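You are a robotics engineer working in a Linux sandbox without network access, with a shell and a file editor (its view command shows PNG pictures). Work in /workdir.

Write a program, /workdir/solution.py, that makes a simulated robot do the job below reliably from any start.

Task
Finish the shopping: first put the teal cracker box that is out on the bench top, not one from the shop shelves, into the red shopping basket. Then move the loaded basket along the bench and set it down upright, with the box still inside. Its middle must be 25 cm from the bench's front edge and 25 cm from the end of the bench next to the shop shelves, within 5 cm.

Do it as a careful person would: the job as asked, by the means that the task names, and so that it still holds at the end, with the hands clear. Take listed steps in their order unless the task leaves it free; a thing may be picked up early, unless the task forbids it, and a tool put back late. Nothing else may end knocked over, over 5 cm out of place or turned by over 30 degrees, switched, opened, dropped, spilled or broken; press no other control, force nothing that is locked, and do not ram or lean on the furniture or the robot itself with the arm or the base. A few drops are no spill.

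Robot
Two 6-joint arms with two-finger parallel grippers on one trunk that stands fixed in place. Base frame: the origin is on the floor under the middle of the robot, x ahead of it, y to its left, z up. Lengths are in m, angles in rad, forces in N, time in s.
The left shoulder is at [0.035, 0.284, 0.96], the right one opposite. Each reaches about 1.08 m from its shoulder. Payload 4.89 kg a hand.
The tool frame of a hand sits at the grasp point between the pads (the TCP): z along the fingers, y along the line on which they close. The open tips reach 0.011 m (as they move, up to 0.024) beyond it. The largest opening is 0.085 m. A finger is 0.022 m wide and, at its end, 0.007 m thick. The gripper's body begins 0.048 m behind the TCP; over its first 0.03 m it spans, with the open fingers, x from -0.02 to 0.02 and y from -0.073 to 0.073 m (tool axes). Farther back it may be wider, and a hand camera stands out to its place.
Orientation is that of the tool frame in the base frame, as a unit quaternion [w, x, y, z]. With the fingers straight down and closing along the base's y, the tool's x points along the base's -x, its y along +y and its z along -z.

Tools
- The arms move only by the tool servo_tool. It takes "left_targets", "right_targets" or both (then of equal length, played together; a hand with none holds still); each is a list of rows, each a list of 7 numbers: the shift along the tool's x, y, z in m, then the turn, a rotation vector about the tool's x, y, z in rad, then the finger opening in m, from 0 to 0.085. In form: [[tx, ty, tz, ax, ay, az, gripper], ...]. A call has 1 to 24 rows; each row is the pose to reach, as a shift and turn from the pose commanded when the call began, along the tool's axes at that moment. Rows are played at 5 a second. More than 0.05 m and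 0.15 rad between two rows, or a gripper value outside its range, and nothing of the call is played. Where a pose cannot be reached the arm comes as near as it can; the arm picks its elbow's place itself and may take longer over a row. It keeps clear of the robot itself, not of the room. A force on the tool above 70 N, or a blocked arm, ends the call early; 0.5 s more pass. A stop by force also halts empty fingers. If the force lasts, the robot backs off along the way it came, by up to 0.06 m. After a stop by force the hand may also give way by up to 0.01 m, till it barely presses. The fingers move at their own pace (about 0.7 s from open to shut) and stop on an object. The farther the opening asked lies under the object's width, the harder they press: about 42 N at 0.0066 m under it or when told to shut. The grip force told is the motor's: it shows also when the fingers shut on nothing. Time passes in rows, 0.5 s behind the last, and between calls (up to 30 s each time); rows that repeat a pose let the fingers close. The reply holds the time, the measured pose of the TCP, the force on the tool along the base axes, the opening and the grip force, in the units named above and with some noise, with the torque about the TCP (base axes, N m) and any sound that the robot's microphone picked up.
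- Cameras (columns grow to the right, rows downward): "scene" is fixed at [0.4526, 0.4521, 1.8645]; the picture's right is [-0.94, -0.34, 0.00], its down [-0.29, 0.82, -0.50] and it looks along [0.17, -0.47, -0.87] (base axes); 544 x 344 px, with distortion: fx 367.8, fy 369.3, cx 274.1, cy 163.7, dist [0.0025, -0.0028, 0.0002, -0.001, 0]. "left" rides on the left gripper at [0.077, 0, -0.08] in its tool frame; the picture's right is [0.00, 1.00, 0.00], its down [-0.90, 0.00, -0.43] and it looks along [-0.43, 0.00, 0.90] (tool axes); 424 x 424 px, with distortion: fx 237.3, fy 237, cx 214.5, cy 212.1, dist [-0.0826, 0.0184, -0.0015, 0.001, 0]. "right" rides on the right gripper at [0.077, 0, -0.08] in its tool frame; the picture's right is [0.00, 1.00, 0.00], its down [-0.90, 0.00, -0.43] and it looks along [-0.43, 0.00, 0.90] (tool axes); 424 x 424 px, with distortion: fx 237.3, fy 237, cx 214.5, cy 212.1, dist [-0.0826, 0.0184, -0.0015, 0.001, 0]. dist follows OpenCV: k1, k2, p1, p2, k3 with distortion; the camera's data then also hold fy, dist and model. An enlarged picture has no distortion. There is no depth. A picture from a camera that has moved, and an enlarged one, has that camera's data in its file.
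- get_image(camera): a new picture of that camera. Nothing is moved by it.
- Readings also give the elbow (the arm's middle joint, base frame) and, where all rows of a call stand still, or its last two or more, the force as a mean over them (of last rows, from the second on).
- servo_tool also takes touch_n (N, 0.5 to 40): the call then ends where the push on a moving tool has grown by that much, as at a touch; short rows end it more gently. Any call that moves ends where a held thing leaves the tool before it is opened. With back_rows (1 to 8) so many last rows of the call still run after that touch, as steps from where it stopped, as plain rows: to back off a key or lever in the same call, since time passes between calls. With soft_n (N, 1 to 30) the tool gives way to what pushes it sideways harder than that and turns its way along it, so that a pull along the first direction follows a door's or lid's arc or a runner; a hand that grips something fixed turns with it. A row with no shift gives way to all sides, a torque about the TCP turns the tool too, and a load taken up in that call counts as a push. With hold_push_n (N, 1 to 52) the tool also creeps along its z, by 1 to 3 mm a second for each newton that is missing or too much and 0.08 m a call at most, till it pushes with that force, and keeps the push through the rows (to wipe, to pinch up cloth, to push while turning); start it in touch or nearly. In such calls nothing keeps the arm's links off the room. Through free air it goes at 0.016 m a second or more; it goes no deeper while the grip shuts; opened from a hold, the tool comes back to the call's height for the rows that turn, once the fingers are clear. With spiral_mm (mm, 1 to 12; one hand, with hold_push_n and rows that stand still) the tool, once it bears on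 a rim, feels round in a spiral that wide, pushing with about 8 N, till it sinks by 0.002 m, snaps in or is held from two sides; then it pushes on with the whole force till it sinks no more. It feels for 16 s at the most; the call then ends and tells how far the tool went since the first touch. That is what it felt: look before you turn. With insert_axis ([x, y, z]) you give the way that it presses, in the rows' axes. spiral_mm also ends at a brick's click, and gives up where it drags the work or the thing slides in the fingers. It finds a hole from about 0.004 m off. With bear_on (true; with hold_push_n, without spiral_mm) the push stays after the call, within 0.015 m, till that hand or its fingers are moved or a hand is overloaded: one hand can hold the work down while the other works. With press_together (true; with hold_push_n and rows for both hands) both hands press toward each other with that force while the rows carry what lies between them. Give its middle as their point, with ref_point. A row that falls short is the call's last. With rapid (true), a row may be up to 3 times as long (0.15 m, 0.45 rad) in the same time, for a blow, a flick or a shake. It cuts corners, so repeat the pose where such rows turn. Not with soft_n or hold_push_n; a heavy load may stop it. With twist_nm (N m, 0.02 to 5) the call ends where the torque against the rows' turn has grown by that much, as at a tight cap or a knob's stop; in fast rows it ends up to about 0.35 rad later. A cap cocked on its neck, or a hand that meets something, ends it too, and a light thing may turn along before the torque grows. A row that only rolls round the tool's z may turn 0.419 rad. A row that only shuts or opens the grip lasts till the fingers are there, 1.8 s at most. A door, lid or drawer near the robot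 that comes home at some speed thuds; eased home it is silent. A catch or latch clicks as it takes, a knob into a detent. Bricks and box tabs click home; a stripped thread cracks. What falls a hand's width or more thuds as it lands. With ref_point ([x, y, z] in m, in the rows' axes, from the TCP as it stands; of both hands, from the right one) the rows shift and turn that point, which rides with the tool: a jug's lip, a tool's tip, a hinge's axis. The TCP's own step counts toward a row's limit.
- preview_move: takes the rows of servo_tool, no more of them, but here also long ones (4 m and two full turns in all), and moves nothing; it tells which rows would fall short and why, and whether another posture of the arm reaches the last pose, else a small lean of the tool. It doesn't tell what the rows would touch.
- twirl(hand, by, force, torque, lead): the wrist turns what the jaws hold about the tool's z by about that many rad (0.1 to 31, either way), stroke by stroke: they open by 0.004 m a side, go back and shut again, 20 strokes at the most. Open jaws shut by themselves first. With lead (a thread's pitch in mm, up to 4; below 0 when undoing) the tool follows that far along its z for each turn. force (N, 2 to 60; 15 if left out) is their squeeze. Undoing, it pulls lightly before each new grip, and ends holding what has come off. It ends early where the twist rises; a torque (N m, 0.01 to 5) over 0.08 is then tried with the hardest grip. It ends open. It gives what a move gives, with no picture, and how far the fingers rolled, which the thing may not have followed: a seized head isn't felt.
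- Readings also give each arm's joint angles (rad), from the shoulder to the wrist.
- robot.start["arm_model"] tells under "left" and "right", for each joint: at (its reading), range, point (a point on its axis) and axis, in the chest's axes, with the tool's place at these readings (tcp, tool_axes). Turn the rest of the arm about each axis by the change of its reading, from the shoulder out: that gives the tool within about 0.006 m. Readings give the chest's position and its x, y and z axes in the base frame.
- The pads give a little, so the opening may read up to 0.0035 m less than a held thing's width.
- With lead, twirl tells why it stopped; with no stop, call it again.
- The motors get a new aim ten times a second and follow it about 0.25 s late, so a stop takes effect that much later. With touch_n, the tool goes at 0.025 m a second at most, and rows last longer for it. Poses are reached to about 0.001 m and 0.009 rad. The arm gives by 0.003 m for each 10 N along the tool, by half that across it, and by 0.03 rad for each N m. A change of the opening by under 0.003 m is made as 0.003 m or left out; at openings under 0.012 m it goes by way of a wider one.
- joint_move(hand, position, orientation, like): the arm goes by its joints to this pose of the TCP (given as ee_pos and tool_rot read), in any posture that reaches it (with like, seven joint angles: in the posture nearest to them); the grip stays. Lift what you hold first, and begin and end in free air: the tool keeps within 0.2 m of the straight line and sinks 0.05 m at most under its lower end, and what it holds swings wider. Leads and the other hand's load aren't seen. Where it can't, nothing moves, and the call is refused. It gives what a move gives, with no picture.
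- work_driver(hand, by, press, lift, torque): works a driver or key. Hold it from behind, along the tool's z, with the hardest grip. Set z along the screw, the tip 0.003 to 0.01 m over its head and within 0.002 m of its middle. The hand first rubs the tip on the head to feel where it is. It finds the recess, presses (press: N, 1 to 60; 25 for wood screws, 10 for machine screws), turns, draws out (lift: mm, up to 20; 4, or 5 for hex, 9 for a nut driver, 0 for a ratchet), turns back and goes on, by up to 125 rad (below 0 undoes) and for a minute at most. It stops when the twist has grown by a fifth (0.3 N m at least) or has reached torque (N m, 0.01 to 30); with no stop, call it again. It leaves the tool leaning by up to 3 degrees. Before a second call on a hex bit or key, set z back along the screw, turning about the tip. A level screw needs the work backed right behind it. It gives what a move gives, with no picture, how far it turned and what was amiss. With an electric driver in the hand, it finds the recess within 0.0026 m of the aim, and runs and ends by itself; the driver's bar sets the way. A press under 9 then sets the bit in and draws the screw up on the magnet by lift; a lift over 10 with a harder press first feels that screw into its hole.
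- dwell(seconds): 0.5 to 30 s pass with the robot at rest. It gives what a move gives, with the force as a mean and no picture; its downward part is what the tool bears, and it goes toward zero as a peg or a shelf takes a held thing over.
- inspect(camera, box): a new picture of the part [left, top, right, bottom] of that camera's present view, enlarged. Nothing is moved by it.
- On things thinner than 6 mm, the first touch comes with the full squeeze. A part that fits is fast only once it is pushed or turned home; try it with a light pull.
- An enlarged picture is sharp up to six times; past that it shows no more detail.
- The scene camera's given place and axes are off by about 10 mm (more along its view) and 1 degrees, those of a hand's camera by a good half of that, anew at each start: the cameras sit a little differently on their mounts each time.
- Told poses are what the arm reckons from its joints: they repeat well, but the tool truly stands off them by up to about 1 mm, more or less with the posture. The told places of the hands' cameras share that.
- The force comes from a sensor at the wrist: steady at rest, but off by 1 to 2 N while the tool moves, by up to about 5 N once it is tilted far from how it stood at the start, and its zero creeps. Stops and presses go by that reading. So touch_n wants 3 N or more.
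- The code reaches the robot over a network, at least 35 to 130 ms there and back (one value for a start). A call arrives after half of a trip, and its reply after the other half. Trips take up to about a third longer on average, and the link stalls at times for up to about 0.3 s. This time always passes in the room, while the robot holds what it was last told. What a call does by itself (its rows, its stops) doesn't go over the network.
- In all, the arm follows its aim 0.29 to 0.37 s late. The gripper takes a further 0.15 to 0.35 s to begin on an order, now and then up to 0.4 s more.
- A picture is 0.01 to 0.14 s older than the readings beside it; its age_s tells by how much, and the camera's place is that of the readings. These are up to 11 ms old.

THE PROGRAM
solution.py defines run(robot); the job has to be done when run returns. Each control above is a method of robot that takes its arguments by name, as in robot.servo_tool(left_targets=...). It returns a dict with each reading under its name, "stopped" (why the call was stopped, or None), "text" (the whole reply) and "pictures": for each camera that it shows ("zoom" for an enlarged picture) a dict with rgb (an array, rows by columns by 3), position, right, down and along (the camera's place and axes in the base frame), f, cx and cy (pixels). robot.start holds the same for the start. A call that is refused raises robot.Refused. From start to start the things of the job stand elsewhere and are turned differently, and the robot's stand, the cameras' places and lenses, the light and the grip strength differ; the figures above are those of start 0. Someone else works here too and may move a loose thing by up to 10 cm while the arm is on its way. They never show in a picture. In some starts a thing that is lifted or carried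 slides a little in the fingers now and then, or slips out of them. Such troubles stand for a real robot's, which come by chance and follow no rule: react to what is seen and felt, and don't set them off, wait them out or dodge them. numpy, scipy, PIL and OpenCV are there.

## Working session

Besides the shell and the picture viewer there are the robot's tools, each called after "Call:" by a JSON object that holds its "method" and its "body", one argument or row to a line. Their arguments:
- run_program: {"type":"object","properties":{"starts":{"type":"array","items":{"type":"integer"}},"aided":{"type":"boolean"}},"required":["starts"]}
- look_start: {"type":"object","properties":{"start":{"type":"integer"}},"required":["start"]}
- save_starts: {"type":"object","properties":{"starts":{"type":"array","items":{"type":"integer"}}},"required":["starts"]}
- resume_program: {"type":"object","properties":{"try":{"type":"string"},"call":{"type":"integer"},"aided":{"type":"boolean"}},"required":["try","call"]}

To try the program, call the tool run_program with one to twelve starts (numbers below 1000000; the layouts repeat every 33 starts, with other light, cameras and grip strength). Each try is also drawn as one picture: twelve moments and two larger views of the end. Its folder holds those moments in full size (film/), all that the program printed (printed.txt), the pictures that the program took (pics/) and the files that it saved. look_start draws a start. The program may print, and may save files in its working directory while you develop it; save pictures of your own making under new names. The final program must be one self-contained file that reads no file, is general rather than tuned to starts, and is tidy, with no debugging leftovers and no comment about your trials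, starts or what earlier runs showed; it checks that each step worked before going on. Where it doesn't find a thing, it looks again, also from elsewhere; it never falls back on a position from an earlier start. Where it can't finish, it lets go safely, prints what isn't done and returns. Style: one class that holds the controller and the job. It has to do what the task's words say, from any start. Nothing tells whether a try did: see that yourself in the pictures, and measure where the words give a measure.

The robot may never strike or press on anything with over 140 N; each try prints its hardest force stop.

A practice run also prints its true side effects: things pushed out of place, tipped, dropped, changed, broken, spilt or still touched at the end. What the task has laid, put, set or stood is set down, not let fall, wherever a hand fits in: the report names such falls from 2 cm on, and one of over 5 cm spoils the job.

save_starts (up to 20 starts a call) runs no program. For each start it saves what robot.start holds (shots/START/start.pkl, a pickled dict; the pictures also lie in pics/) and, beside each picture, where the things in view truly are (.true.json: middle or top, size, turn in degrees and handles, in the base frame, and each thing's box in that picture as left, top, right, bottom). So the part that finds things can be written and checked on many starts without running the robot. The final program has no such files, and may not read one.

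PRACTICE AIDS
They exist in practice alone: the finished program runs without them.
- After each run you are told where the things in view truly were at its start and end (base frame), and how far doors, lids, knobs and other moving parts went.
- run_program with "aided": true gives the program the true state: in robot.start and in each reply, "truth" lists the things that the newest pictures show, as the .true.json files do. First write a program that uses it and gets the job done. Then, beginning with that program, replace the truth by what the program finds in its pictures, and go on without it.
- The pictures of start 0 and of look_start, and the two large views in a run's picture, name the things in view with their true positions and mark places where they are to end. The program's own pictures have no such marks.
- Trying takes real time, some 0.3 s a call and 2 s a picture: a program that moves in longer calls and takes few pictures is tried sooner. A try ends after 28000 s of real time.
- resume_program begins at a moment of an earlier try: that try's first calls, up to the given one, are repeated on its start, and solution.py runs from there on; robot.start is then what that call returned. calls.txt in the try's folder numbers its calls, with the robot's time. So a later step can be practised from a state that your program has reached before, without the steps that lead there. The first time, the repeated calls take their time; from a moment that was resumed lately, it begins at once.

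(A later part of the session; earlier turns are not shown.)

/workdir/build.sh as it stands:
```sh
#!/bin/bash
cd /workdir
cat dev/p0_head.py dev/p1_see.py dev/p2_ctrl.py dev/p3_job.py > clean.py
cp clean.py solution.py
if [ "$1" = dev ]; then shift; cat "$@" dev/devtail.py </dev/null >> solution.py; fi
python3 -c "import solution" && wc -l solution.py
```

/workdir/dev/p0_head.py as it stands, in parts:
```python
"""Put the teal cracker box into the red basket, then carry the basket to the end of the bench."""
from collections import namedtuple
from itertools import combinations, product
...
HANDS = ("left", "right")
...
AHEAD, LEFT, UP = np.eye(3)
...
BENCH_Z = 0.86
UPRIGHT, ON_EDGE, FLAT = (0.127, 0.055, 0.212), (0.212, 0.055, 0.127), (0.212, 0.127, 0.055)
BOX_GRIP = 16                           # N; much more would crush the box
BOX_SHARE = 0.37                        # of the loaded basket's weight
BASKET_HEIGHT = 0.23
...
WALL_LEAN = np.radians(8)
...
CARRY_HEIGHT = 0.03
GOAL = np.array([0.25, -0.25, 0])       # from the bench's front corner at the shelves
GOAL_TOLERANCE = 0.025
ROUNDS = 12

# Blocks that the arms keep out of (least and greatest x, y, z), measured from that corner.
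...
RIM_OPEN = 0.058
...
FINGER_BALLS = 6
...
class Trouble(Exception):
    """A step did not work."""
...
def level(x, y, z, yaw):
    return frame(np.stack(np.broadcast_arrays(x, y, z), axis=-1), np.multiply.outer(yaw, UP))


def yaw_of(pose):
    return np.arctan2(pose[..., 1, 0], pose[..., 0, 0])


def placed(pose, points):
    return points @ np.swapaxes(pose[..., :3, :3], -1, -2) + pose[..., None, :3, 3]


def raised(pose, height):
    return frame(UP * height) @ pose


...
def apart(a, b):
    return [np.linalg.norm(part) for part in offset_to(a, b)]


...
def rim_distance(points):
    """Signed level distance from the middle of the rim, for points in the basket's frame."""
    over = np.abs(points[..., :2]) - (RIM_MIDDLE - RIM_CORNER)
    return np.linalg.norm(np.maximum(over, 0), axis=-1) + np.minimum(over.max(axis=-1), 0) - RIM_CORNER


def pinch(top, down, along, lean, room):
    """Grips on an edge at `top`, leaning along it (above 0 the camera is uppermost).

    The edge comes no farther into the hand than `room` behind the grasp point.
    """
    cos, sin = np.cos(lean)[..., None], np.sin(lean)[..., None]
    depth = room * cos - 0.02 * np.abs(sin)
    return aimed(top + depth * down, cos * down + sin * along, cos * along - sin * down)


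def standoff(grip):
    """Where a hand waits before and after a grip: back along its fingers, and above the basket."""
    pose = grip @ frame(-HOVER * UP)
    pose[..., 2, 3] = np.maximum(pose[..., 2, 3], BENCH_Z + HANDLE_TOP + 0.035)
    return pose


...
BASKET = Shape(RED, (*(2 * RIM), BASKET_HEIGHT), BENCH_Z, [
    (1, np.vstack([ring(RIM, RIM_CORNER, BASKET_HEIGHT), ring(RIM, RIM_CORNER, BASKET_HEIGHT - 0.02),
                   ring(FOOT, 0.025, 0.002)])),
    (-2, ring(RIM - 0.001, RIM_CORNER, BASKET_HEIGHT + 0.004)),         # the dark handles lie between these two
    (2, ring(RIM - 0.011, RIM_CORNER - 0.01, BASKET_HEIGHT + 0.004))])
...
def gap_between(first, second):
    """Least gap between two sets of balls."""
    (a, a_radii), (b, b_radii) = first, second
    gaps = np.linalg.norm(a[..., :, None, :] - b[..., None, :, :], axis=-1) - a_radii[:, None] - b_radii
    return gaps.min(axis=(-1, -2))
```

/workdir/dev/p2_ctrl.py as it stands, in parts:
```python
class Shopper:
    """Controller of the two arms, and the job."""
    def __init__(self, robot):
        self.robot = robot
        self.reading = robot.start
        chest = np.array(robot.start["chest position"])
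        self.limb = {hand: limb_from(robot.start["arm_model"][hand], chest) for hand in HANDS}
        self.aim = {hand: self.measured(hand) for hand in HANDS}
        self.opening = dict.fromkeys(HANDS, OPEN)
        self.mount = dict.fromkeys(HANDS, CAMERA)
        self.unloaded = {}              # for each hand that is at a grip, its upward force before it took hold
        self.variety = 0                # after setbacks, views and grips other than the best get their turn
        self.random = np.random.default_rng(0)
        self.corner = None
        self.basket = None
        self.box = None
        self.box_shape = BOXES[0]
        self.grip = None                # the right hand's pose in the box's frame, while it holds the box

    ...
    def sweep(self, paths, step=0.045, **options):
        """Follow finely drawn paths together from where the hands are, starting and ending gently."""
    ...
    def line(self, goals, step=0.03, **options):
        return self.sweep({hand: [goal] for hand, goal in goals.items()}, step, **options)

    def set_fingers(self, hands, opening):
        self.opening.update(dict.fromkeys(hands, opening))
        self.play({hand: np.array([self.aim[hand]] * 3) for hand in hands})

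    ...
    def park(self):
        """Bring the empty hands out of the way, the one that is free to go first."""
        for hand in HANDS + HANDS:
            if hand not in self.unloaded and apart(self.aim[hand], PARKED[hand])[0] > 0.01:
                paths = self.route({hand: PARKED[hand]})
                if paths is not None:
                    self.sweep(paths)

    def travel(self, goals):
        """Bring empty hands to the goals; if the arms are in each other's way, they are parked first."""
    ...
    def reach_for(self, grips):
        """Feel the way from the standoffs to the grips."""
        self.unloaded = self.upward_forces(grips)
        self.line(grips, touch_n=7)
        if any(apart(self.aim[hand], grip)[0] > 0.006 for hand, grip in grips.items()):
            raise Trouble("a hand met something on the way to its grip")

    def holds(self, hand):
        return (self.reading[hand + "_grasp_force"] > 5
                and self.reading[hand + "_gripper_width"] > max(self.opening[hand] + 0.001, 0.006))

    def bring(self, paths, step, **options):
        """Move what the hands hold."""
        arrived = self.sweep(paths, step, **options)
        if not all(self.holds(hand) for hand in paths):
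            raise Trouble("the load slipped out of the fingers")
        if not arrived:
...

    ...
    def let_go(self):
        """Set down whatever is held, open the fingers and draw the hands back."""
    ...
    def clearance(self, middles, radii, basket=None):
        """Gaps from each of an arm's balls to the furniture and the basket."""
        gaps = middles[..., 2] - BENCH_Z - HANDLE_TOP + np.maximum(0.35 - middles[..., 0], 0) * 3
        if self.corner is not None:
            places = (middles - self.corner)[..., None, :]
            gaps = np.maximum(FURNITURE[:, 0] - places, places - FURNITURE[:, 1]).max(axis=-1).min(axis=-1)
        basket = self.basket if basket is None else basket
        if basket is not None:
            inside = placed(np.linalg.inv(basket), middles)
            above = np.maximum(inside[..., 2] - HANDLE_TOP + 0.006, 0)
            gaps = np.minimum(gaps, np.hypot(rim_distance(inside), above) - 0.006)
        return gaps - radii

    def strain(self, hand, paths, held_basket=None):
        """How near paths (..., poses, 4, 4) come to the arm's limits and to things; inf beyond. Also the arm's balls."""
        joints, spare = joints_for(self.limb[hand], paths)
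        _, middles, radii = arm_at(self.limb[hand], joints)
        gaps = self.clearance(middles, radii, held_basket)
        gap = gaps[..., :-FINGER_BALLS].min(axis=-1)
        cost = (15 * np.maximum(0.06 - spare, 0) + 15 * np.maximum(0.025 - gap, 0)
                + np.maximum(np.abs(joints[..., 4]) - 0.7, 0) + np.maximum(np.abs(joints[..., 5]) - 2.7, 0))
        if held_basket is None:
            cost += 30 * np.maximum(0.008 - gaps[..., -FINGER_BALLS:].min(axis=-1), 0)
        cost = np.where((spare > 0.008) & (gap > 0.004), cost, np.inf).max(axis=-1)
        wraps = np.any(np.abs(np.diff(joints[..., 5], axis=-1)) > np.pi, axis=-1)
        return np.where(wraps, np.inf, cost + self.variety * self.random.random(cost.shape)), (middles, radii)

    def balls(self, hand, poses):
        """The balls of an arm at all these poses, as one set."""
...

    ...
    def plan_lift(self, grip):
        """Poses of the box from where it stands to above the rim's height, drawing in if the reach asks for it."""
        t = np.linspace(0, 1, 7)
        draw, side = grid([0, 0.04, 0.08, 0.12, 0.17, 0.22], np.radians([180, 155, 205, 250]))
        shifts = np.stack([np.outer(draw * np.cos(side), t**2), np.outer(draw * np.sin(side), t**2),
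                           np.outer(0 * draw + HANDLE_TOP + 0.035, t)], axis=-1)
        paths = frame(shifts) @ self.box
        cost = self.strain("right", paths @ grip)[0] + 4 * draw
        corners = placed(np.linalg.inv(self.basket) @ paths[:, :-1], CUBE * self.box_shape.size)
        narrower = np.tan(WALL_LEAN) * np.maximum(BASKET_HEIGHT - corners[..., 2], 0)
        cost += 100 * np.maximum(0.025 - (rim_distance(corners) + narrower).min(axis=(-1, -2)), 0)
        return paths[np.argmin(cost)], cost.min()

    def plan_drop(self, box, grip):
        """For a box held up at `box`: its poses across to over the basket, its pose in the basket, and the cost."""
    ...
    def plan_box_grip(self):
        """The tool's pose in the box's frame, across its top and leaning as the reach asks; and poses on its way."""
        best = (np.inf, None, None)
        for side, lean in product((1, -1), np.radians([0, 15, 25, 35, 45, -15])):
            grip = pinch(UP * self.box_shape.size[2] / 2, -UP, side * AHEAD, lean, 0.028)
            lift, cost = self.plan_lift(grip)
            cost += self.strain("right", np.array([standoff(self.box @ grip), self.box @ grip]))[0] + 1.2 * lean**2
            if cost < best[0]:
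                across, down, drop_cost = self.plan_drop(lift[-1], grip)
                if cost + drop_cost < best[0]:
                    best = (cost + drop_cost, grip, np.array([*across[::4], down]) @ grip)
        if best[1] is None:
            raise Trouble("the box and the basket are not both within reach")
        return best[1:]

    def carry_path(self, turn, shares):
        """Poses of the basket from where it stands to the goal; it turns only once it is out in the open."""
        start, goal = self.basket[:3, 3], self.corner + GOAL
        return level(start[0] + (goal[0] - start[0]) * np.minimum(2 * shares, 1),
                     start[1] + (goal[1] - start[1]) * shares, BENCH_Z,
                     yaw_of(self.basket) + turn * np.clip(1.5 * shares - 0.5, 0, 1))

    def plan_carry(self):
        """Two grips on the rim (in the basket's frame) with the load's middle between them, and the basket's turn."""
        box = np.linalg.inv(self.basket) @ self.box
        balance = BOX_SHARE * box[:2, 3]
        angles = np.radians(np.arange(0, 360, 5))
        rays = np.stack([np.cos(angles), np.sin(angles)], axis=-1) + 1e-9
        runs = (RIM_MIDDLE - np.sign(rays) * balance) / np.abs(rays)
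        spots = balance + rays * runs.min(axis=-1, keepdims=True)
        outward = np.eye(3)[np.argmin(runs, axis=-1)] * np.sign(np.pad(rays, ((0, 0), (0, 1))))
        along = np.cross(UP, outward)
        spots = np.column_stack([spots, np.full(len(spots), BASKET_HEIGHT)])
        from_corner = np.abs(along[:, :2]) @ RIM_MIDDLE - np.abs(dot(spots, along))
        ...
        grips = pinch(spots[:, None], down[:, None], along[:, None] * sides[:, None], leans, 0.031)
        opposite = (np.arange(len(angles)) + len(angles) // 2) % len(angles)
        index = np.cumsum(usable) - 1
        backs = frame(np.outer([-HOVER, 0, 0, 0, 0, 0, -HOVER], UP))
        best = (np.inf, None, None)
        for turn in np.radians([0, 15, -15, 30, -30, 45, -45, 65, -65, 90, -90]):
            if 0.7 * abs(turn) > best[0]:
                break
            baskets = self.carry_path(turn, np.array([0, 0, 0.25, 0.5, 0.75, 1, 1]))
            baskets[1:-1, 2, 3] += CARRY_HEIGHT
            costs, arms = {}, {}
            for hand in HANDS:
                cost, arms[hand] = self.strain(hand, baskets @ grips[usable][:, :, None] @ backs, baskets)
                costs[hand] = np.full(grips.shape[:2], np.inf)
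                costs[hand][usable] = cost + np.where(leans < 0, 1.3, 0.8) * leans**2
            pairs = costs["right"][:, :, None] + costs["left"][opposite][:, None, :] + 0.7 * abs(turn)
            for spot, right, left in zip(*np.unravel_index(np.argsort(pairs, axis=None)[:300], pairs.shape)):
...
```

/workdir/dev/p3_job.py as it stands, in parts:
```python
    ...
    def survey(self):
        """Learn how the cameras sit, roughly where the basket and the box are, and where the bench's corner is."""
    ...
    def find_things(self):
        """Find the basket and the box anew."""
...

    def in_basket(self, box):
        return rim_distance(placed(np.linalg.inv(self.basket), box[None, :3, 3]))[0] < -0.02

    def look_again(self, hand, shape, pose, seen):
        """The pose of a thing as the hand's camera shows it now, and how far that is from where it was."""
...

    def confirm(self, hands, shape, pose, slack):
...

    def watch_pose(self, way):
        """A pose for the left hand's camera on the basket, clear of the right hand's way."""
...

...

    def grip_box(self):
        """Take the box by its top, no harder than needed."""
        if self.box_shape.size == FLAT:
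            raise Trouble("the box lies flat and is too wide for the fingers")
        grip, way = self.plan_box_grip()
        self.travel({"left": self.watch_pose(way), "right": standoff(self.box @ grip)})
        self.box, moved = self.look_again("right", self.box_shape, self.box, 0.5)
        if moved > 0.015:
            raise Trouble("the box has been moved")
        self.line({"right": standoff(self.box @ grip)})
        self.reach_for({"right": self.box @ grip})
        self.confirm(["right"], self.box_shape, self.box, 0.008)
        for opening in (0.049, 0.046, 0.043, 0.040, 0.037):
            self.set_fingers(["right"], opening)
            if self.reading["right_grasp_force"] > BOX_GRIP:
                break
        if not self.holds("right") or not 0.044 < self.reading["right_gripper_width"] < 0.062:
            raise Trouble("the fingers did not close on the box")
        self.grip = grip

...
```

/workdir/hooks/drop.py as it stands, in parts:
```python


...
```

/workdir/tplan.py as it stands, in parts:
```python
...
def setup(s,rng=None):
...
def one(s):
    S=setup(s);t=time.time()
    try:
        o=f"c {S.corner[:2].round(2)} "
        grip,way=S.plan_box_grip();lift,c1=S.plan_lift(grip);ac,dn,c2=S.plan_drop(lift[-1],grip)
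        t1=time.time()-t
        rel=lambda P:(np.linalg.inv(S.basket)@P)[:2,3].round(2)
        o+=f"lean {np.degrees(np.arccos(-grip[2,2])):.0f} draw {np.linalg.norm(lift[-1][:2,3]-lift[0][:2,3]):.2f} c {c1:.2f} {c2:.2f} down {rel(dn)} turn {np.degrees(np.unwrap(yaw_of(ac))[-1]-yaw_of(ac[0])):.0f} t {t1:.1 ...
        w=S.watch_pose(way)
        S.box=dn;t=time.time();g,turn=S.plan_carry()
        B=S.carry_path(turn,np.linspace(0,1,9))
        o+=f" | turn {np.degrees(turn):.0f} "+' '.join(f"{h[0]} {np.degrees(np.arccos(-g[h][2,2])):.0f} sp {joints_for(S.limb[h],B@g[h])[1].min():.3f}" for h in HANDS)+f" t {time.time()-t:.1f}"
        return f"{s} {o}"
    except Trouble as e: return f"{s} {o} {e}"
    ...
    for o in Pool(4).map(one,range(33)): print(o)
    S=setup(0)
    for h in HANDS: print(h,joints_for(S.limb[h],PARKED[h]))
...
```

```bash
cd /workdir && python3 - <<'EOF'
p='dev/p0_head.py'; s=open(p).read()
s=s.replace("from collections import namedtuple","from collections import Counter, namedtuple")
s=s.replace('''ROUNDS = 12
''','''ROUNDS = 16
PATIENCE = 4                            # the job is given up when the same setback has come this often
''')
s=s.replace('''def pinch(top''','''def wall_distance(points):
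    """The same from the basket's leaning wall, at the height of each point."""
    return rim_distance(points) + np.tan(WALL_LEAN) * np.maximum(BASKET_HEIGHT - points[..., 2], 0)


def pinch(top''')
open(p,'w').write(s)

p='dev/p2_ctrl.py'; s=open(p).read()
s=s.replace("np.hypot(rim_distance(inside), above)","np.hypot(wall_distance(inside), above)")
s=s.replace('''        gap = gaps[..., :-FINGER_BALLS].min(axis=-1)
        cost = (15 * np.maximum(0.06 - spare, 0) + 15 * np.maximum(0.025 - gap, 0)
                + np.maximum(np.abs(joints[..., 4]) - 0.7, 0) + np.maximum(np.abs(joints[..., 5]) - 2.7, 0))
        if held_basket is None:
            cost += 30 * np.maximum(0.008 - gaps[..., -FINGER_BALLS:].min(axis=-1), 0)
''','''        gaps[..., -FINGER_BALLS:] += 0.008 if held_basket is None else np.inf
        gap = gaps.min(axis=-1)
        cost = (15 * np.maximum(0.06 - spare, 0) + 15 * np.maximum(0.025 - gap, 0)
                + np.maximum(np.abs(joints[..., 4]) - 0.7, 0) + np.maximum(np.abs(joints[..., 5]) - 2.7, 0))
''')
s=s.replace('''        narrower = np.tan(WALL_LEAN) * np.maximum(BASKET_HEIGHT - corners[..., 2], 0)
        cost += 100 * np.maximum(0.025 - (rim_distance(corners) + narrower).min(axis=(-1, -2)), 0)
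''','''        gaps = wall_distance(corners) * (-1 if self.in_basket(self.box) else 1)
        cost += 100 * np.maximum(0.025 - gaps.min(axis=(-1, -2)), 0)
''')
s=s.replace('''leaning as the reach asks; and poses on its way."""''','''leaning as the reach asks, and poses on its way.

        None if the box cannot be taken and brought into the basket.
        """''')
s=s.replace('''        best = (np.inf, None, None)
        for side, lean in product((1, -1), np.radians([0, 15, 25, 35, 45, -15])):''','''        best = (np.inf, None)
        for side, lean in product((1, -1), np.radians([0, 15, 25, 35, 45, -15])):''')
s=s.replace('''            cost += self.strain("right", np.array([standoff(self.box @ grip), self.box @ grip]))[0] + 1.2 * lean**2
''','''            cost += self.strain("right", np.linspace(standoff(self.box @ grip), self.box @ grip, 5))[0] + 1.2 * lean**2
''')
s=s.replace('''                    best = (cost + drop_cost, grip, np.array([*across[::4], down]) @ grip)
        if best[1] is None:
            raise Trouble("the box and the basket are not both within reach")
        return best[1:]
''','''                    best = (cost + drop_cost, (grip, np.array([*across[::4], down]) @ grip))
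        return best[1]
''')
s=s.replace('''    def carry_path(self, turn, shares):''','''    def carry_path(self, goal, turn, shares):''')
s=s.replace('''        start, goal = self.basket[:3, 3], self.corner + GOAL
''','''        start = self.basket[:3, 3]
''')
s=s.replace("def plan_carry(self):","def plan_carry(self, goal):")
s=s.replace("balance = BOX_SHARE * box[:2, 3]","balance = BOX_SHARE * box[:2, 3] * self.in_basket(self.box)")
s=s.replace("self.carry_path(turn, np.array(","self.carry_path(goal, turn, np.array(")
s=s.replace('''        self.grip = None                # the right''','''        self.retakes = 2                # tries that are left for a box that has fallen into the basket
        self.grip = None                # the right''')
open(p,'w').write(s)

p='dev/p3_job.py'; s=open(p).read()
a=s.index('    def grip_box('); 
s=s[:a]+'''    def grip_box(self, grip, way):
        """Take the box by its top, no harder than needed, while the left hand watches the basket."""
        self.travel({"left": self.watch_pose(way), "right": standoff(self.box @ grip)})
        self.box, moved = self.look_again("right", self.box_shape, self.box, 0.5)
        if moved > 0.015:
            raise Trouble("the box has been moved")
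        self.line({"right": standoff(self.box @ grip)})
        self.reach_for({"right": self.box @ grip})
        self.confirm(["right"], self.box_shape, self.box, 0.008)
        for opening in (0.049, 0.046, 0.043, 0.040, 0.037):
            self.set_fingers(["right"], opening)
            if self.reading["right_grasp_force"] > BOX_GRIP:
                break
        if not self.holds("right") or not 0.044 < self.reading["right_gripper_width"] < 0.062:
            raise Trouble("the fingers did not close on the box")
        self.grip = grip

    def stand_box_in_basket(self):
        """Lift the held box over the rim and stand it in the basket. If that cannot be done, it is put back."""
        way = np.array([self.box])
        try:
            self.basket = self.look_again("left", BASKET, self.basket, 0.45)[0]
            way = self.plan_lift(self.grip)[0]
            self.bring({"right": way @ self.grip}, 0.03)
            self.basket = self.look_again("left", BASKET, self.basket, 0.3)[0]
            for _ in range(4):
                across, down, cost = self.plan_drop(way[-1], self.grip)
                if not np.isfinite(cost):
                    raise Trouble("the basket is out of the box's reach")
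                poses = np.array([*across[::4], down]) @ self.grip
                if gap_between(self.balls("left", self.aim["left"]), self.balls("right", poses)) < 0.035:
                    self.travel({"left": self.watch_pose(poses)})
                way = np.concatenate([way, across])
                self.bring({"right": across @ self.grip}, 0.03)
                self.basket, moved = self.look_again("left", BASKET, self.basket, 0.3)
                if moved < 0.015:
                    break
            else:
                raise Trouble("the basket does not stay in its place")
            way = np.concatenate([way, np.linspace(way[-1], down, 5)[1:]])
            self.line({"right": raised(down, 0.015) @ self.grip}, touch_n=7)
            if not self.holds("right") or apart(self.aim["right"], down @ self.grip)[0] > 0.045:
                raise Trouble("the box did not get down to the basket's floor in the fingers")
            self.box = down
        except Trouble:
            self.box = self.aim["right"] @ np.linalg.inv(self.grip)
            if self.holds("right"):
                here = np.argmin(np.linalg.norm(way[:, :3, 3] - self.box[:3, 3], axis=-1))
                if here > 1:
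                    self.sweep({"right": way[here - 1:0:-1] @ self.grip}, 0.03)
                self.box = way[0]
            raise
        self.let_go()

    def load_box(self):
        """Put the box into the basket; where the basket stands in the hand's way, it is set aside a little first."""
        if self.box_shape.size == FLAT:
            raise Trouble("the box lies flat and is too wide for the fingers")
        plan = self.plan_box_grip()
        if plan is not None:
            self.grip_box(*plan)
            self.stand_box_in_basket()
            self.retakes = 0
        elif 0 < self.from_rim(self.box) < 0.12:
            self.carry_basket(self.basket[:3, 3] + 0.06 * LEFT)
        else:
            raise Trouble("the hand cannot get at the box")

    def carry_basket(self, goal):
        """Take the basket by two sides of its rim, so that it stays level, and carry it to the goal."""
        grips, turn = self.plan_carry(goal)
        self.opening = dict.fromkeys(HANDS, RIM_OPEN)
        self.travel({hand: standoff(self.basket @ grips[hand]) for hand in HANDS})
        self.confirm(HANDS, BASKET, self.basket, 0.012)
        self.reach_for({hand: self.basket @ grips[hand] for hand in HANDS})
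        self.confirm(HANDS, BASKET, self.basket, 0.012)
        self.set_fingers(HANDS, 0.0)
        if not all(self.holds(hand) and self.reading[hand + "_gripper_width"] < 0.03 for hand in HANDS):
            raise Trouble("the fingers did not close on the rim")
        path = raised(self.carry_path(goal, turn, np.linspace(0, 1, 31)), CARRY_HEIGHT)
        try:
            self.bring({hand: path[:1] @ grips[hand] for hand in HANDS}, 0.008)
            self.bring({hand: path @ grips[hand] for hand in HANDS}, 0.025)
        finally:
            now = self.aim["left"] @ np.linalg.inv(grips["left"])
            self.basket = level(*now[:2, 3], BENCH_Z, yaw_of(now))
        self.let_go()

    def run(self):
        """Look, do the next step that is open, and look again, until all is done."""
        missing = "the box is not in the basket, and the basket is not at its place"
        setbacks = Counter()
        for _ in range(ROUNDS):
            try:
                if self.corner is None:
                    self.survey()
                self.find_things()
                off_goal = np.linalg.norm(self.basket[:3, 3] - self.corner - GOAL)
                if not self.in_basket(self.box):
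                    self.load_box()
                    continue
                missing = "the loaded basket is not known to stand at its place"
                if self.retakes:
                    self.retakes -= 1
                    self.load_box()
                elif off_goal > GOAL_TOLERANCE:
                    self.carry_basket(self.corner + GOAL)
                else:
                    self.park()
                    print(f"Done: the box is in the basket, which stands {100 * off_goal:.1f} cm from its mark.")
                    return
            except (Trouble, self.robot.Refused) as trouble:
                print(f"Setback: {trouble}.")
                self.let_go()
                self.variety = min(self.variety + 0.1, 0.4)
                setbacks[str(trouble)] += 1
                if setbacks[str(trouble)] == PATIENCE:
                    break
        self.park()
        print(f"Not done: {missing}.")


def run(robot):
    Shopper(robot).run()
'''
s=s.replace('''    def in_basket(self, box):
        return rim_distance(placed(np.linalg.inv(self.basket), box[None, :3, 3]))[0] < -0.02
''','''    def from_rim(self, box):
        return rim_distance((np.linalg.inv(self.basket) @ box)[:3, 3])

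    def in_basket(self, box):
        return self.from_rim(box) < -0.02
''')
open(p,'w').write(s)
p='tplan.py'; s=open(p).read()
s=s.replace("S.plan_carry()","S.plan_carry(S.corner+GOAL)").replace("S.carry_path(turn","S.carry_path(S.corner+GOAL,turn")
s=s[:s.index("    S=setup(0)")].replace("Pool(4)","Pool(2)")
open(p,'w').write(s)
EOF
./build.sh dev hooks/drop.py && python3 tplan.py | cut -c1-150 | awk '{print $1,$6,$8,$10,$11,$(NF-11),$(NF-8),$(NF-6),$(NF-4),$(NF-2)}' | column -c 160
```

```text
1053 solution.pybash: column: command not found
```

Call:
{"method": "run_program", "body": {
  "starts": [1,2,7],
  "aided": true
}}

```text
start 1: the program ran to its end; ended at 207 s after 97 calls; force stops 0; side effects: none; picture: runs/018_start1/film.png
truly, at the start (base frame, m): butter cracker box middle [0.512, -0.372, 0.966], turned 153.0 degrees; shopping basket middle [0.609, 0.066, 0.975], turned -73.0 degrees; bench top top [0.861, -0.275, 0.86], turned -90.0 degrees; shopping basket left handle middle [0.564, 0.221, 1.094], turned to 90.0 degrees (shut 90.0, open -12.0); shopping basket right handle middle [0.656, -0.089, 1.094], turned to 90.0 degrees (shut 90.0, open -12.0)
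truly, at the end (base frame, m): butter cracker box middle [0.719, 0.453, 0.927], turned 36.0 degrees; shopping basket middle [0.718, 0.451, 0.975], turned -74.0 degrees; bench top top [0.861, -0.275, 0.86], turned -90.0 degrees; flap middle [0.591, -0.555, 1.04], turned to -0.0 degrees (shut 0.0, open 170.0); shopping basket left handle middle [0.674, 0.607, 1.094], turned to 90.0 degrees (shut 90.0, open -12.0); shopping basket right handle middle [0.764, 0.296, 1.094], turned to 90.0 degrees (shut 90.0, open -12.0); cocoa cookie box middle [0.591, -0.555, 0.95], turned -90.0 degrees
truly, parts that move: shopping basket left handle turns from 90 (shut) to -12 (open) degrees: 90 at the start, 90 to 90 on the way, 90 at the end; shopping basket right handle turns from 90 (shut) to -12 (open) degrees: 90 at the start, 90 to 90 on the way, 90 at the end; flap turns from 0 (shut) to 170 (open) degrees: -0 at the start, -0 to -0 on the way, -0 at the end; ink pad lid turns from 0 (shut) to 180 (open) degrees: -0 at the start, -0 to -0 on the way, -0 at the end; cash drawer slides from 0 (shut) to 270 (open) mm: 0 at the start, 0 to 0 on the way, 0 at the end; void key slides from 0 (shut) to 3 (open) mm: -0 at the start, -0 to -0 on the way, -0 at the end; clear key slides from 0 (shut) to 3 (open) mm: -0 at the start, -0 to -0 on the way, -0 at the end; no sale key slides from 0 (shut) to 3 (open) mm: -0 at the start, -0 to -0 on the way, -0 at the end
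test drop at 0.06
Setback: test drop.
Done: the box is in the basket, which stands 0.1 cm from its mark.

start 2: the program ran to its end; ended at 270 s after 121 calls; force stops 0; side effects: butter was dropped, not set down; butter cracker box was let fall 25 cm into its place; picture: runs/018_start2/film.png
truly, at the start (base frame, m): butter cracker box middle [0.652, -0.268, 0.966], turned -97.0 degrees; shopping basket middle [0.655, 0.07, 0.975], turned 98.0 degrees; bench top top [0.911, -0.275, 0.86], turned -90.0 degrees; shopping basket right handle middle [0.633, 0.23, 1.094], turned to 90.0 degrees (shut 90.0, open -12.0); shopping basket left handle middle [0.675, -0.091, 1.094], turned to 90.0 degrees (shut 90.0, open -12.0)
truly, at the end (base frame, m): butter cracker box middle [0.761, 0.455, 0.927], turned -12.0 degrees; shopping basket middle [0.759, 0.457, 0.975], turned 97.0 degrees; bench top top [0.911, -0.275, 0.86], turned -90.0 degrees; flap middle [0.641, -0.555, 1.04], turned to -0.0 degrees (shut 0.0, open 170.0); shopping basket right handle middle [0.738, 0.618, 1.094], turned to 90.0 degrees (shut 90.0, open -12.0); shopping basket left handle middle [0.778, 0.297, 1.094], turned to 90.0 degrees (shut 90.0, open -12.0)
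truly, parts that move: shopping basket right handle turns from 90 (shut) to -12 (open) degrees: 90 at the start, 90 to 90 on the way, 90 at the end; shopping basket left handle turns from 90 (shut) to -12 (open) degrees: 90 at the start, 83.3 to 90 on the way, 90 at the end; flap turns from 0 (shut) to 170 (open) degrees: -0 at the start, -0 to -0 on the way, -0 at the end; cash drawer slides from 0 (shut) to 270 (open) mm: 0 at the start, 0 to 0 on the way, 0 at the end; ink pad lid turns from 0 (shut) to 180 (open) degrees: -0 at the start, -0 to -0 on the way, -0 at the end; no sale key slides from 0 (shut) to 3 (open) mm: -0 at the start, -0 to -0 on the way, -0 at the end; clear key slides from 0 (shut) to 3 (open) mm: -0 at the start, -0 to -0 on the way, -0 at the end; total key slides from 0 (shut) to 3 (open) mm: -0 at the start, -0 to -0 on the way, -0 at the end
test drop at -0.04
Setback: test drop.
Setback: the box did not get down to the basket's floor in the fingers.
Done: the box is in the basket, which stands 1.6 cm from its mark.

start 7: the program ran to its end; ended at 206 s after 96 calls; force stops 0; side effects: none; picture: runs/018_start7/film.png
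truly, at the start (base frame, m): butter cracker box middle [0.592, -0.373, 0.966], turned 37.0 degrees; shopping basket middle [0.698, 0.126, 0.975], turned 85.0 degrees; bench top top [0.811, -0.275, 0.86], turned -90.0 degrees; shopping basket right handle middle [0.71, 0.287, 1.095], turned to 90.0 degrees (shut 90.0, open -12.0); shopping basket left handle middle [0.684, -0.035, 1.095], turned to 90.0 degrees (shut 90.0, open -12.0)
truly, at the end (base frame, m): butter cracker box middle [0.663, 0.442, 0.927], turned -5.0 degrees; shopping basket middle [0.662, 0.443, 0.975], turned 85.0 degrees; bench top top [0.811, -0.275, 0.86], turned -90.0 degrees; flap middle [0.541, -0.555, 1.04], turned to -0.0 degrees (shut 0.0, open 170.0); shopping basket left handle middle [0.648, 0.282, 1.094], turned to 90.0 degrees (shut 90.0, open -12.0); shopping basket right handle middle [0.674, 0.605, 1.094], turned to 90.0 degrees (shut 90.0, open -12.0); cocoa cookie box middle [0.541, -0.555, 0.95], turned -90.0 degrees
truly, parts that move: shopping basket right handle turns from 90 (shut) to -12 (open) degrees: 90 at the start, 90 to 90 on the way, 90 at the end; shopping basket left handle turns from 90 (shut) to -12 (open) degrees: 90 at the start, 90 to 90 on the way, 90 at the end; flap turns from 0 (shut) to 170 (open) degrees: -0 at the start, -0 to -0 on the way, -0 at the end; ink pad lid turns from 0 (shut) to 180 (open) degrees: -0 at the start, -0 to -0 on the way, -0 at the end; cash key slides from 0 (shut) to 3 (open) mm: -0 at the start, -0 to -0 on the way, -0 at the end; total key slides from 0 (shut) to 3 (open) mm: -0 at the start, -0 to -0 on the way, -0 at the end; no sale key slides from 0 (shut) to 3 (open) mm: -0 at the start, -0 to -0 on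 the way, -0 at the end; clear key slides from 0 (shut) to 3 (open) mm: -0 at the start, -0 to -0 on the way, -0 at the end
test drop at -0.01
Setback: test drop.
Done: the box is in the basket, which stands 0.4 cm from its mark.
```

```bash
cd /workdir; ls; cat build.sh; wc -l dev/*.py; cat runs/018_start2/say.txt
```

```text
build.sh
cal.npy
calls.py
clean.py
dev
devlib.py
dl.py
fing.py
hooks
logs.py
mont.py
mounts.pkl
old
pics
runmont.py
runs
shape.py
shape2.py
shots
showsay.sh
solution.py
start0
t1.py
t2.py
t3.py
tab.py
tc2.py
tcorner.py
tfit.py
tk.py
tplan.py
tplan2.py
tri.py
view
#!/bin/bash
cd /workdir
cat dev/p0_head.py dev/p1_see.py dev/p2_ctrl.py dev/p3_job.py > clean.py
cp clean.py solution.py
if [ "$1" = dev ]; then shift; cat "$@" dev/devtail.py </dev/null >> solution.py; fi
python3 -c "import solution" && wc -l solution.py
   85 dev/aided.py
   65 dev/base.py
    0 dev/dbg.py
   44 dev/devtail.py
   14 dev/e1.py
   22 dev/e2.py
   10 dev/e3.py
  248 dev/p0_head.py
  205 dev/p1_see.py
  318 dev/p2_ctrl.py
  218 dev/p3_job.py
 1229 total
   sight 1 (0.23, ([0.656, 0.068, 0.86], 97), 0.44, 0.79, 0.0)
   sight 1 (0.212, ([0.652, -0.268, 0.966], -98), 1.02, 0.67, 0.0)
   6.6 survey        box ([0.652, -0.268, 0.966], -98) 0.212 ([0.652, -0.268, 0.966], -97.0, 0) bas ([0.656, 0.068, 0.86], 97) ([0.655, 0.07, 0.975], 98.0, 0)
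   sight 3 (0.23, ([0.653, 0.071, 0.86], 98), 1.0, 0.77, 0.0)
   sight 4 (0.23, ([0.654, 0.073, 0.86], 98), 1.0, 0.77, 0.0)
   sight 4 (0.212, ([0.667, -0.378, 0.966], 78), 0.59, 0.59, 0.01)
   sight 5 (0.212, ([0.653, -0.268, 0.966], -97), 1.02, 0.76, 0.0)
   sight 6 (0.212, ([0.653, -0.268, 0.966], -97), 1.03, 0.74, 0.0)
  36.7 find_things   box ([0.653, -0.268, 0.966], -97) 0.212 ([0.652, -0.268, 0.966], -97.0, 0) bas ([0.654, 0.073, 0.86], 98) ([0.655, 0.07, 0.975], 98.0, 0)
   sight 7 (0.212, ([0.652, -0.268, 0.966], -97), 1.02, 0.81, 0.0)
  50.6 look_again    box ([0.653, -0.268, 0.966], -97) 0.212 ([0.652, -0.268, 0.966], -97.0, 0) bas ([0.654, 0.073, 0.86], 98) ([0.655, 0.07, 0.975], 98.0, 0)
  57.3 reach_for     r:Fz-0.1 w0.0853 g0.0 box ([0.652, -0.268, 0.966], -97) 0.212 ([0.652, -0.268, 0.966], -97.0, 0) bas ([0.654, 0.073, 0.86], 98) ([0.655, 0.07, 0.975], 98.0, 0)
  57.3 confirm       r:Fz-0.1 w0.0853 g0.0 box ([0.652, -0.268, 0.966], -97) 0.212 ([0.652, -0.268, 0.966], -97.0, 0) bas ([0.654, 0.073, 0.86], 98) ([0.655, 0.07, 0.975], 98.0, 0)
  62.6 grip_box      r:Fz3.2 w0.0507 g19.0 box ([0.652, -0.268, 0.966], -97) 0.212 ([0.652, -0.268, 0.966], -97.0, 0) bas ([0.654, 0.073, 0.86], 98) ([0.655, 0.07, 0.975], 98.0, 0)
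   sight 9 (0.23, ([0.658, 0.072, 0.86], 98), 0.96, 0.78, 0.0)
  62.6 look_again    r:Fz3.2 w0.0507 g19.0 box ([0.652, -0.268, 0.966], -97) 0.212 ([0.652, -0.268, 0.966], -97.0, 0) bas ([0.654, 0.073, 0.86], 98) ([0.655, 0.07, 0.975], 98.0, 0)
  66.7 bring         r:Fz-4.1 w0.0507 g18.6 box ([0.652, -0.268, 0.966], -97) 0.212 ([0.653, -0.267, 1.24], -97.0, 0) bas ([0.658, 0.072, 0.86], 98) ([0.655, 0.07, 0.975], 98.0, 0)
   sight 10 (0.23, ([0.658, 0.072, 0.86], 98), 1.01, 0.77, 0.0)
  66.7 look_again    r:Fz-4.1 w0.0507 g18.6 box ([0.652, -0.268, 0.966], -97) 0.212 ([0.653, -0.267, 1.24], -97.0, 0) bas ([0.658, 0.072, 0.86], 98) ([0.655, 0.07, 0.975], 98.0, 0)
   stop  thud
  72.5 set_down      r:Fz0.5 w0.0704 g0.1 box ([0.641, -0.1, 1.241], -115) 0.212 ([0.644, 0.031, 0.927], -133.0, 90) bas ([0.658, 0.072, 0.86], 98) ([0.655, 0.069, 0.975], 97.0, 0)
  76.1 let_go        box ([0.641, -0.1, 1.241], -115) 0.212 ([0.644, 0.031, 0.927], -133.0, 90) bas ([0.658, 0.072, 0.86], 98) ([0.655, 0.069, 0.975], 97.0, 0)
   sight 11 (0.23, ([0.657, 0.072, 0.86], 97), 1.01, 0.68, 0.0)
   sight 12 (0.23, ([0.657, 0.071, 0.86], 97), 1.01, 0.68, 0.0)
   sight 12 (0.127, ([0.647, 0.034, 0.924], 96), 1.03, 0.78, 0.0)
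  86.0 find_things   box ([0.647, 0.034, 0.924], 96) 0.127 ([0.644, 0.031, 0.927], -133.0, 90) bas ([0.657, 0.071, 0.86], 97) ([0.655, 0.069, 0.975], 97.0, 0)
   sight 13 (0.127, ([0.644, 0.03, 0.924], 96), 1.03, 0.9, 0.0)
  93.0 look_again    box ([0.647, 0.034, 0.924], 96) 0.127 ([0.644, 0.031, 0.927], -133.0, 90) bas ([0.657, 0.071, 0.86], 97) ([0.655, 0.069, 0.975], 97.0, 0)
 103.0 reach_for     r:Fz0.1 w0.0853 g0.0 box ([0.644, 0.03, 0.924], 96) 0.127 ([0.644, 0.031, 0.927], -133.0, 90) bas ([0.657, 0.071, 0.86], 97) ([0.655, 0.069, 0.975], 97.0, 0)
 103.0 confirm       r:Fz0.1 w0.0853 g0.0 box ([0.644, 0.03, 0.924], 96) 0.127 ([0.644, 0.031, 0.927], -133.0, 90) bas ([0.657, 0.071, 0.86], 97) ([0.655, 0.069, 0.975], 97.0, 0)
 108.1 grip_box      r:Fz4.6 w0.0513 g19.4 box ([0.644, 0.03, 0.924], 96) 0.127 ([0.645, 0.031, 0.927], 4.0, 90) bas ([0.657, 0.071, 0.86], 97) ([0.655, 0.069, 0.975], 97.0, 0)
   sight 15 (0.23, ([0.657, 0.072, 0.86], 98), 0.71, 0.74, 0.0)
 108.1 look_again    r:Fz4.6 w0.0513 g19.4 box ([0.644, 0.03, 0.924], 96) 0.127 ([0.645, 0.031, 0.927], 5.0, 90) bas ([0.657, 0.071, 0.86], 97) ([0.655, 0.069, 0.975], 97.0, 0)
 112.0 bring         r:Fz-4.5 w0.0503 g18.0 box ([0.644, 0.03, 0.924], 96) 0.127 ([0.605, 0.03, 1.157], 99.0, 93) bas ([0.657, 0.072, 0.86], 98) ([0.655, 0.069, 0.975], 97.0, 0)
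   sight 16 (0.23, ([0.657, 0.072, 0.86], 98), 0.7, 0.75, 0.0)
 112.0 look_again    r:Fz-4.5 w0.0503 g18.0 box ([0.644, 0.03, 0.924], 96) 0.127 ([0.605, 0.03, 1.157], 99.0, 93) bas ([0.657, 0.072, 0.86], 98) ([0.655, 0.069, 0.975], 97.0, 0)
 114.2 bring         r:Fz-4.0 w0.0503 g18.0 box ([0.644, 0.03, 0.924], 96) 0.127 ([0.623, 0.04, 1.156], 78.0, 93) bas ([0.657, 0.072, 0.86], 98) ([0.655, 0.069, 0.975], 97.0, 0)
   sight 17 (0.23, ([0.657, 0.072, 0.86], 98), 0.6, 0.72, 0.0)
 114.2 look_again    r:Fz-4.0 w0.0503 g18.0 box ([0.644, 0.03, 0.924], 96) 0.127 ([0.623, 0.04, 1.156], 78.0, 93) bas ([0.657, 0.072, 0.86], 98) ([0.655, 0.069, 0.975], 97.0, 0)
   stop stopped in row 8 (right hand): the held thing left the tool; the commanded pose is now the thud
 122.5 set_down      r:Fz0.3 w0.0473 g0.1 box ([0.643, 0.059, 1.05], 81) 0.127 ([0.642, 0.048, 0.927], -134.0, 90) bas ([0.657, 0.072, 0.86], 98) ([0.655, 0.069, 0.975], 97.0, 0)
 126.1 let_go        box ([0.643, 0.059, 1.05], 81) 0.127 ([0.642, 0.048, 0.927], -134.0, 90) bas ([0.657, 0.072, 0.86], 98) ([0.655, 0.069, 0.975], 97.0, 0)
   sight 18 (0.23, ([0.656, 0.073, 0.86], 97), 1.01, 0.68, 0.0)
   sight 19 (0.23, ([0.656, 0.072, 0.86], 98), 1.01, 0.68, 0.0)
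   sight 19 (0.127, ([0.644, 0.049, 0.924], 81), 1.03, 0.7, 0.0)
 135.6 find_things   box ([0.644, 0.049, 0.924], 81) 0.127 ([0.642, 0.048, 0.927], -134.0, 90) bas ([0.656, 0.072, 0.86], 98) ([0.655, 0.069, 0.975], 97.0, 0)
   sight 20 (0.127, ([0.643, 0.05, 0.924], 81), 1.02, 0.9, 0.0)
 142.8 look_again    box ([0.644, 0.049, 0.924], 81) 0.127 ([0.642, 0.048, 0.927], -134.0, 90) bas ([0.656, 0.072, 0.86], 98) ([0.655, 0.069, 0.975], 97.0, 0)
 152.8 reach_for     r:Fz0.2 w0.0853 g0.1 box ([0.643, 0.05, 0.924], 81) 0.127 ([0.642, 0.048, 0.927], -134.0, 90) bas ([0.656, 0.072, 0.86], 98) ([0.655, 0.069, 0.975], 97.0, 0)
 152.8 confirm       r:Fz0.2 w0.0853 g0.1 box ([0.643, 0.05, 0.924], 81) 0.127 ([0.642, 0.048, 0.927], -134.0, 90) bas ([0.656, 0.072, 0.86], 98) ([0.655, 0.069, 0.975], 97.0, 0)
 157.9 grip_box      r:Fz3.0 w0.0513 g19.3 box ([0.643, 0.05, 0.924], 81) 0.127 ([0.643, 0.048, 0.927], -12.0, 90) bas ([0.656, 0.072, 0.86], 98) ([0.655, 0.069, 0.975], 97.0, 0)
   sight 22 (0.23, ([0.656, 0.073, 0.86], 98), 0.59, 0.74, 0.01)
 157.9 look_again    r:Fz3.0 w0.0513 g19.3 box ([0.643, 0.05, 0.924], 81) 0.127 ([0.643, 0.048, 0.927], -12.0, 90) bas ([0.656, 0.072, 0.86], 98) ([0.655, 0.069, 0.975], 97.0, 0)
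 161.7 bring         r:Fz-4.3 w0.0503 g18.4 box ([0.643, 0.05, 0.924], 81) 0.127 ([0.606, 0.029, 1.2], 80.0, 92) bas ([0.656, 0.073, 0.86], 98) ([0.655, 0.069, 0.975], 97.0, 0)
   sight 23 (0.23, ([0.657, 0.073, 0.86], 98), 0.54, 0.75, 0.0)
 161.7 look_again    r:Fz-4.3 w0.0503 g18.4 box ([0.643, 0.05, 0.924], 81) 0.127 ([0.606, 0.029, 1.2], 80.0, 92) bas ([0.656, 0.073, 0.86], 98) ([0.655, 0.069, 0.975], 97.0, 0)
 163.1 bring         r:Fz-4.2 w0.0503 g18.3 box ([0.643, 0.05, 0.924], 81) 0.127 ([0.621, 0.039, 1.2], 80.0, 92) bas ([0.657, 0.073, 0.86], 98) ([0.655, 0.069, 0.975], 97.0, 0)
   sight 24 (0.23, ([0.656, 0.072, 0.86], 98), 0.52, 0.77, 0.0)
 163.1 look_again    r:Fz-4.2 w0.0503 g18.3 box ([0.643, 0.05, 0.924], 81) 0.127 ([0.621, 0.039, 1.2], 80.0, 92) bas ([0.657, 0.073, 0.86], 98) ([0.655, 0.069, 0.975], 97.0, 0)
   stop stopped in row 7 (right hand): the force on the tool changed by as much as was asked; the  None
 181.1 set_down      r:Fz-0.4 w0.0503 g18.3 box ([0.657, 0.073, 0.928], 81) 0.127 ([0.656, 0.07, 0.928], 170.0, 90) bas ([0.656, 0.072, 0.86], 98) ([0.655, 0.069, 0.975], 97.0, 0)
 185.6 let_go        box ([0.657, 0.073, 0.928], 81) 0.127 ([0.656, 0.07, 0.927], -2.0, 90) bas ([0.656, 0.072, 0.86], 98) ([0.655, 0.069, 0.975], 97.0, 0)
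   sight 25 (0.23, ([0.657, 0.071, 0.86], 98), 1.01, 0.68, 0.0)
   sight 26 (0.23, ([0.656, 0.072, 0.86], 98), 1.01, 0.69, 0.0)
   sight 26 (0.127, ([0.658, 0.072, 0.924], 81), 1.03, 0.82, 0.0)
 194.3 find_things   box ([0.658, 0.072, 0.924], 81) 0.127 ([0.656, 0.07, 0.927], -2.0, 90) bas ([0.656, 0.072, 0.86], 98) ([0.655, 0.069, 0.975], 97.0, 0)
 209.1 confirm       box ([0.658, 0.072, 0.924], 81) 0.127 ([0.656, 0.07, 0.927], -2.0, 90) bas ([0.656, 0.072, 0.86], 98) ([0.655, 0.069, 0.975], 97.0, 0)
 214.9 reach_for     l:Fz0.8 w0.0585 g0.0 r:Fz1.6 w0.0581 g0.0 box ([0.658, 0.072, 0.924], 81) 0.127 ([0.656, 0.07, 0.927], -2.0, 90) bas ([0.656, 0.072, 0.86], 98) ([0.655, 0.069, 0.975], 97.0, 0)
 214.9 confirm       l:Fz0.8 w0.0585 g0.0 r:Fz1.6 w0.0581 g0.0 box ([0.658, 0.072, 0.924], 81) 0.127 ([0.656, 0.07, 0.927], -2.0, 90) bas ([0.656, 0.072, 0.86], 98) ([0.655, 0.069, 0.975], 97.0, 0)
 219.2 bring         l:Fz-6.1 w0.0167 g25.6 r:Fz-3.5 w0.0156 g31.1 box ([0.658, 0.072, 0.924], 81) 0.127 ([0.656, 0.082, 0.944], -83.0, 86) bas ([0.656, 0.072, 0.86], 98) ([0.655, 0.081, 0.992], 98.0, 4)
 225.7 bring         l:Fz-6.5 w0.0167 g25.1 r:Fz2.1 w0.0099 g30.9 box ([0.658, 0.072, 0.924], 81) 0.127 ([0.761, 0.455, 0.941], -83.0, 85) bas ([0.656, 0.072, 0.86], 98) ([0.76, 0.453, 0.989], 97.0, 5)
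   stop stopped in row 4 (left hand): the force on the tool changed by as much as was asked; the c None
 235.6 set_down      l:Fz-1.7 w0.0167 g25.6 r:Fz4.5 w0.0099 g30.5 box ([0.658, 0.072, 0.924], 81) 0.127 ([0.762, 0.451, 0.938], -83.0, 87) bas ([0.763, 0.444, 0.86], 98) ([0.76, 0.45, 0.985], 97.0, 3)
 240.3 let_go        box ([0.658, 0.072, 0.924], 81) 0.127 ([0.761, 0.455, 0.927], -12.0, 90) bas ([0.763, 0.444, 0.86], 98) ([0.759, 0.457, 0.975], 97.0, 0)
   sight 31 (0.23, ([0.762, 0.459, 0.86], 97), 1.01, 0.69, 0.0)
   sight 32 (0.23, ([0.759, 0.459, 0.86], 97), 1.01, 0.68, 0.0)
   sight 32 (0.127, ([0.765, 0.457, 0.924], 81), 1.03, 0.68, 0.0)
 259.1 find_things   box ([0.765, 0.457, 0.924], 81) 0.127 ([0.761, 0.455, 0.927], -12.0, 90) bas ([0.759, 0.459, 0.86], 97) ([0.759, 0.457, 0.975], 97.0, 0)
 269.8 park          box ([0.765, 0.457, 0.924], 81) 0.127 ([0.761, 0.455, 0.927], -12.0, 90) bas ([0.759, 0.459, 0.86], 97) ([0.759, 0.457, 0.975], 97.0, 0)
corner [0.513  0.6935 0.86  ]
```

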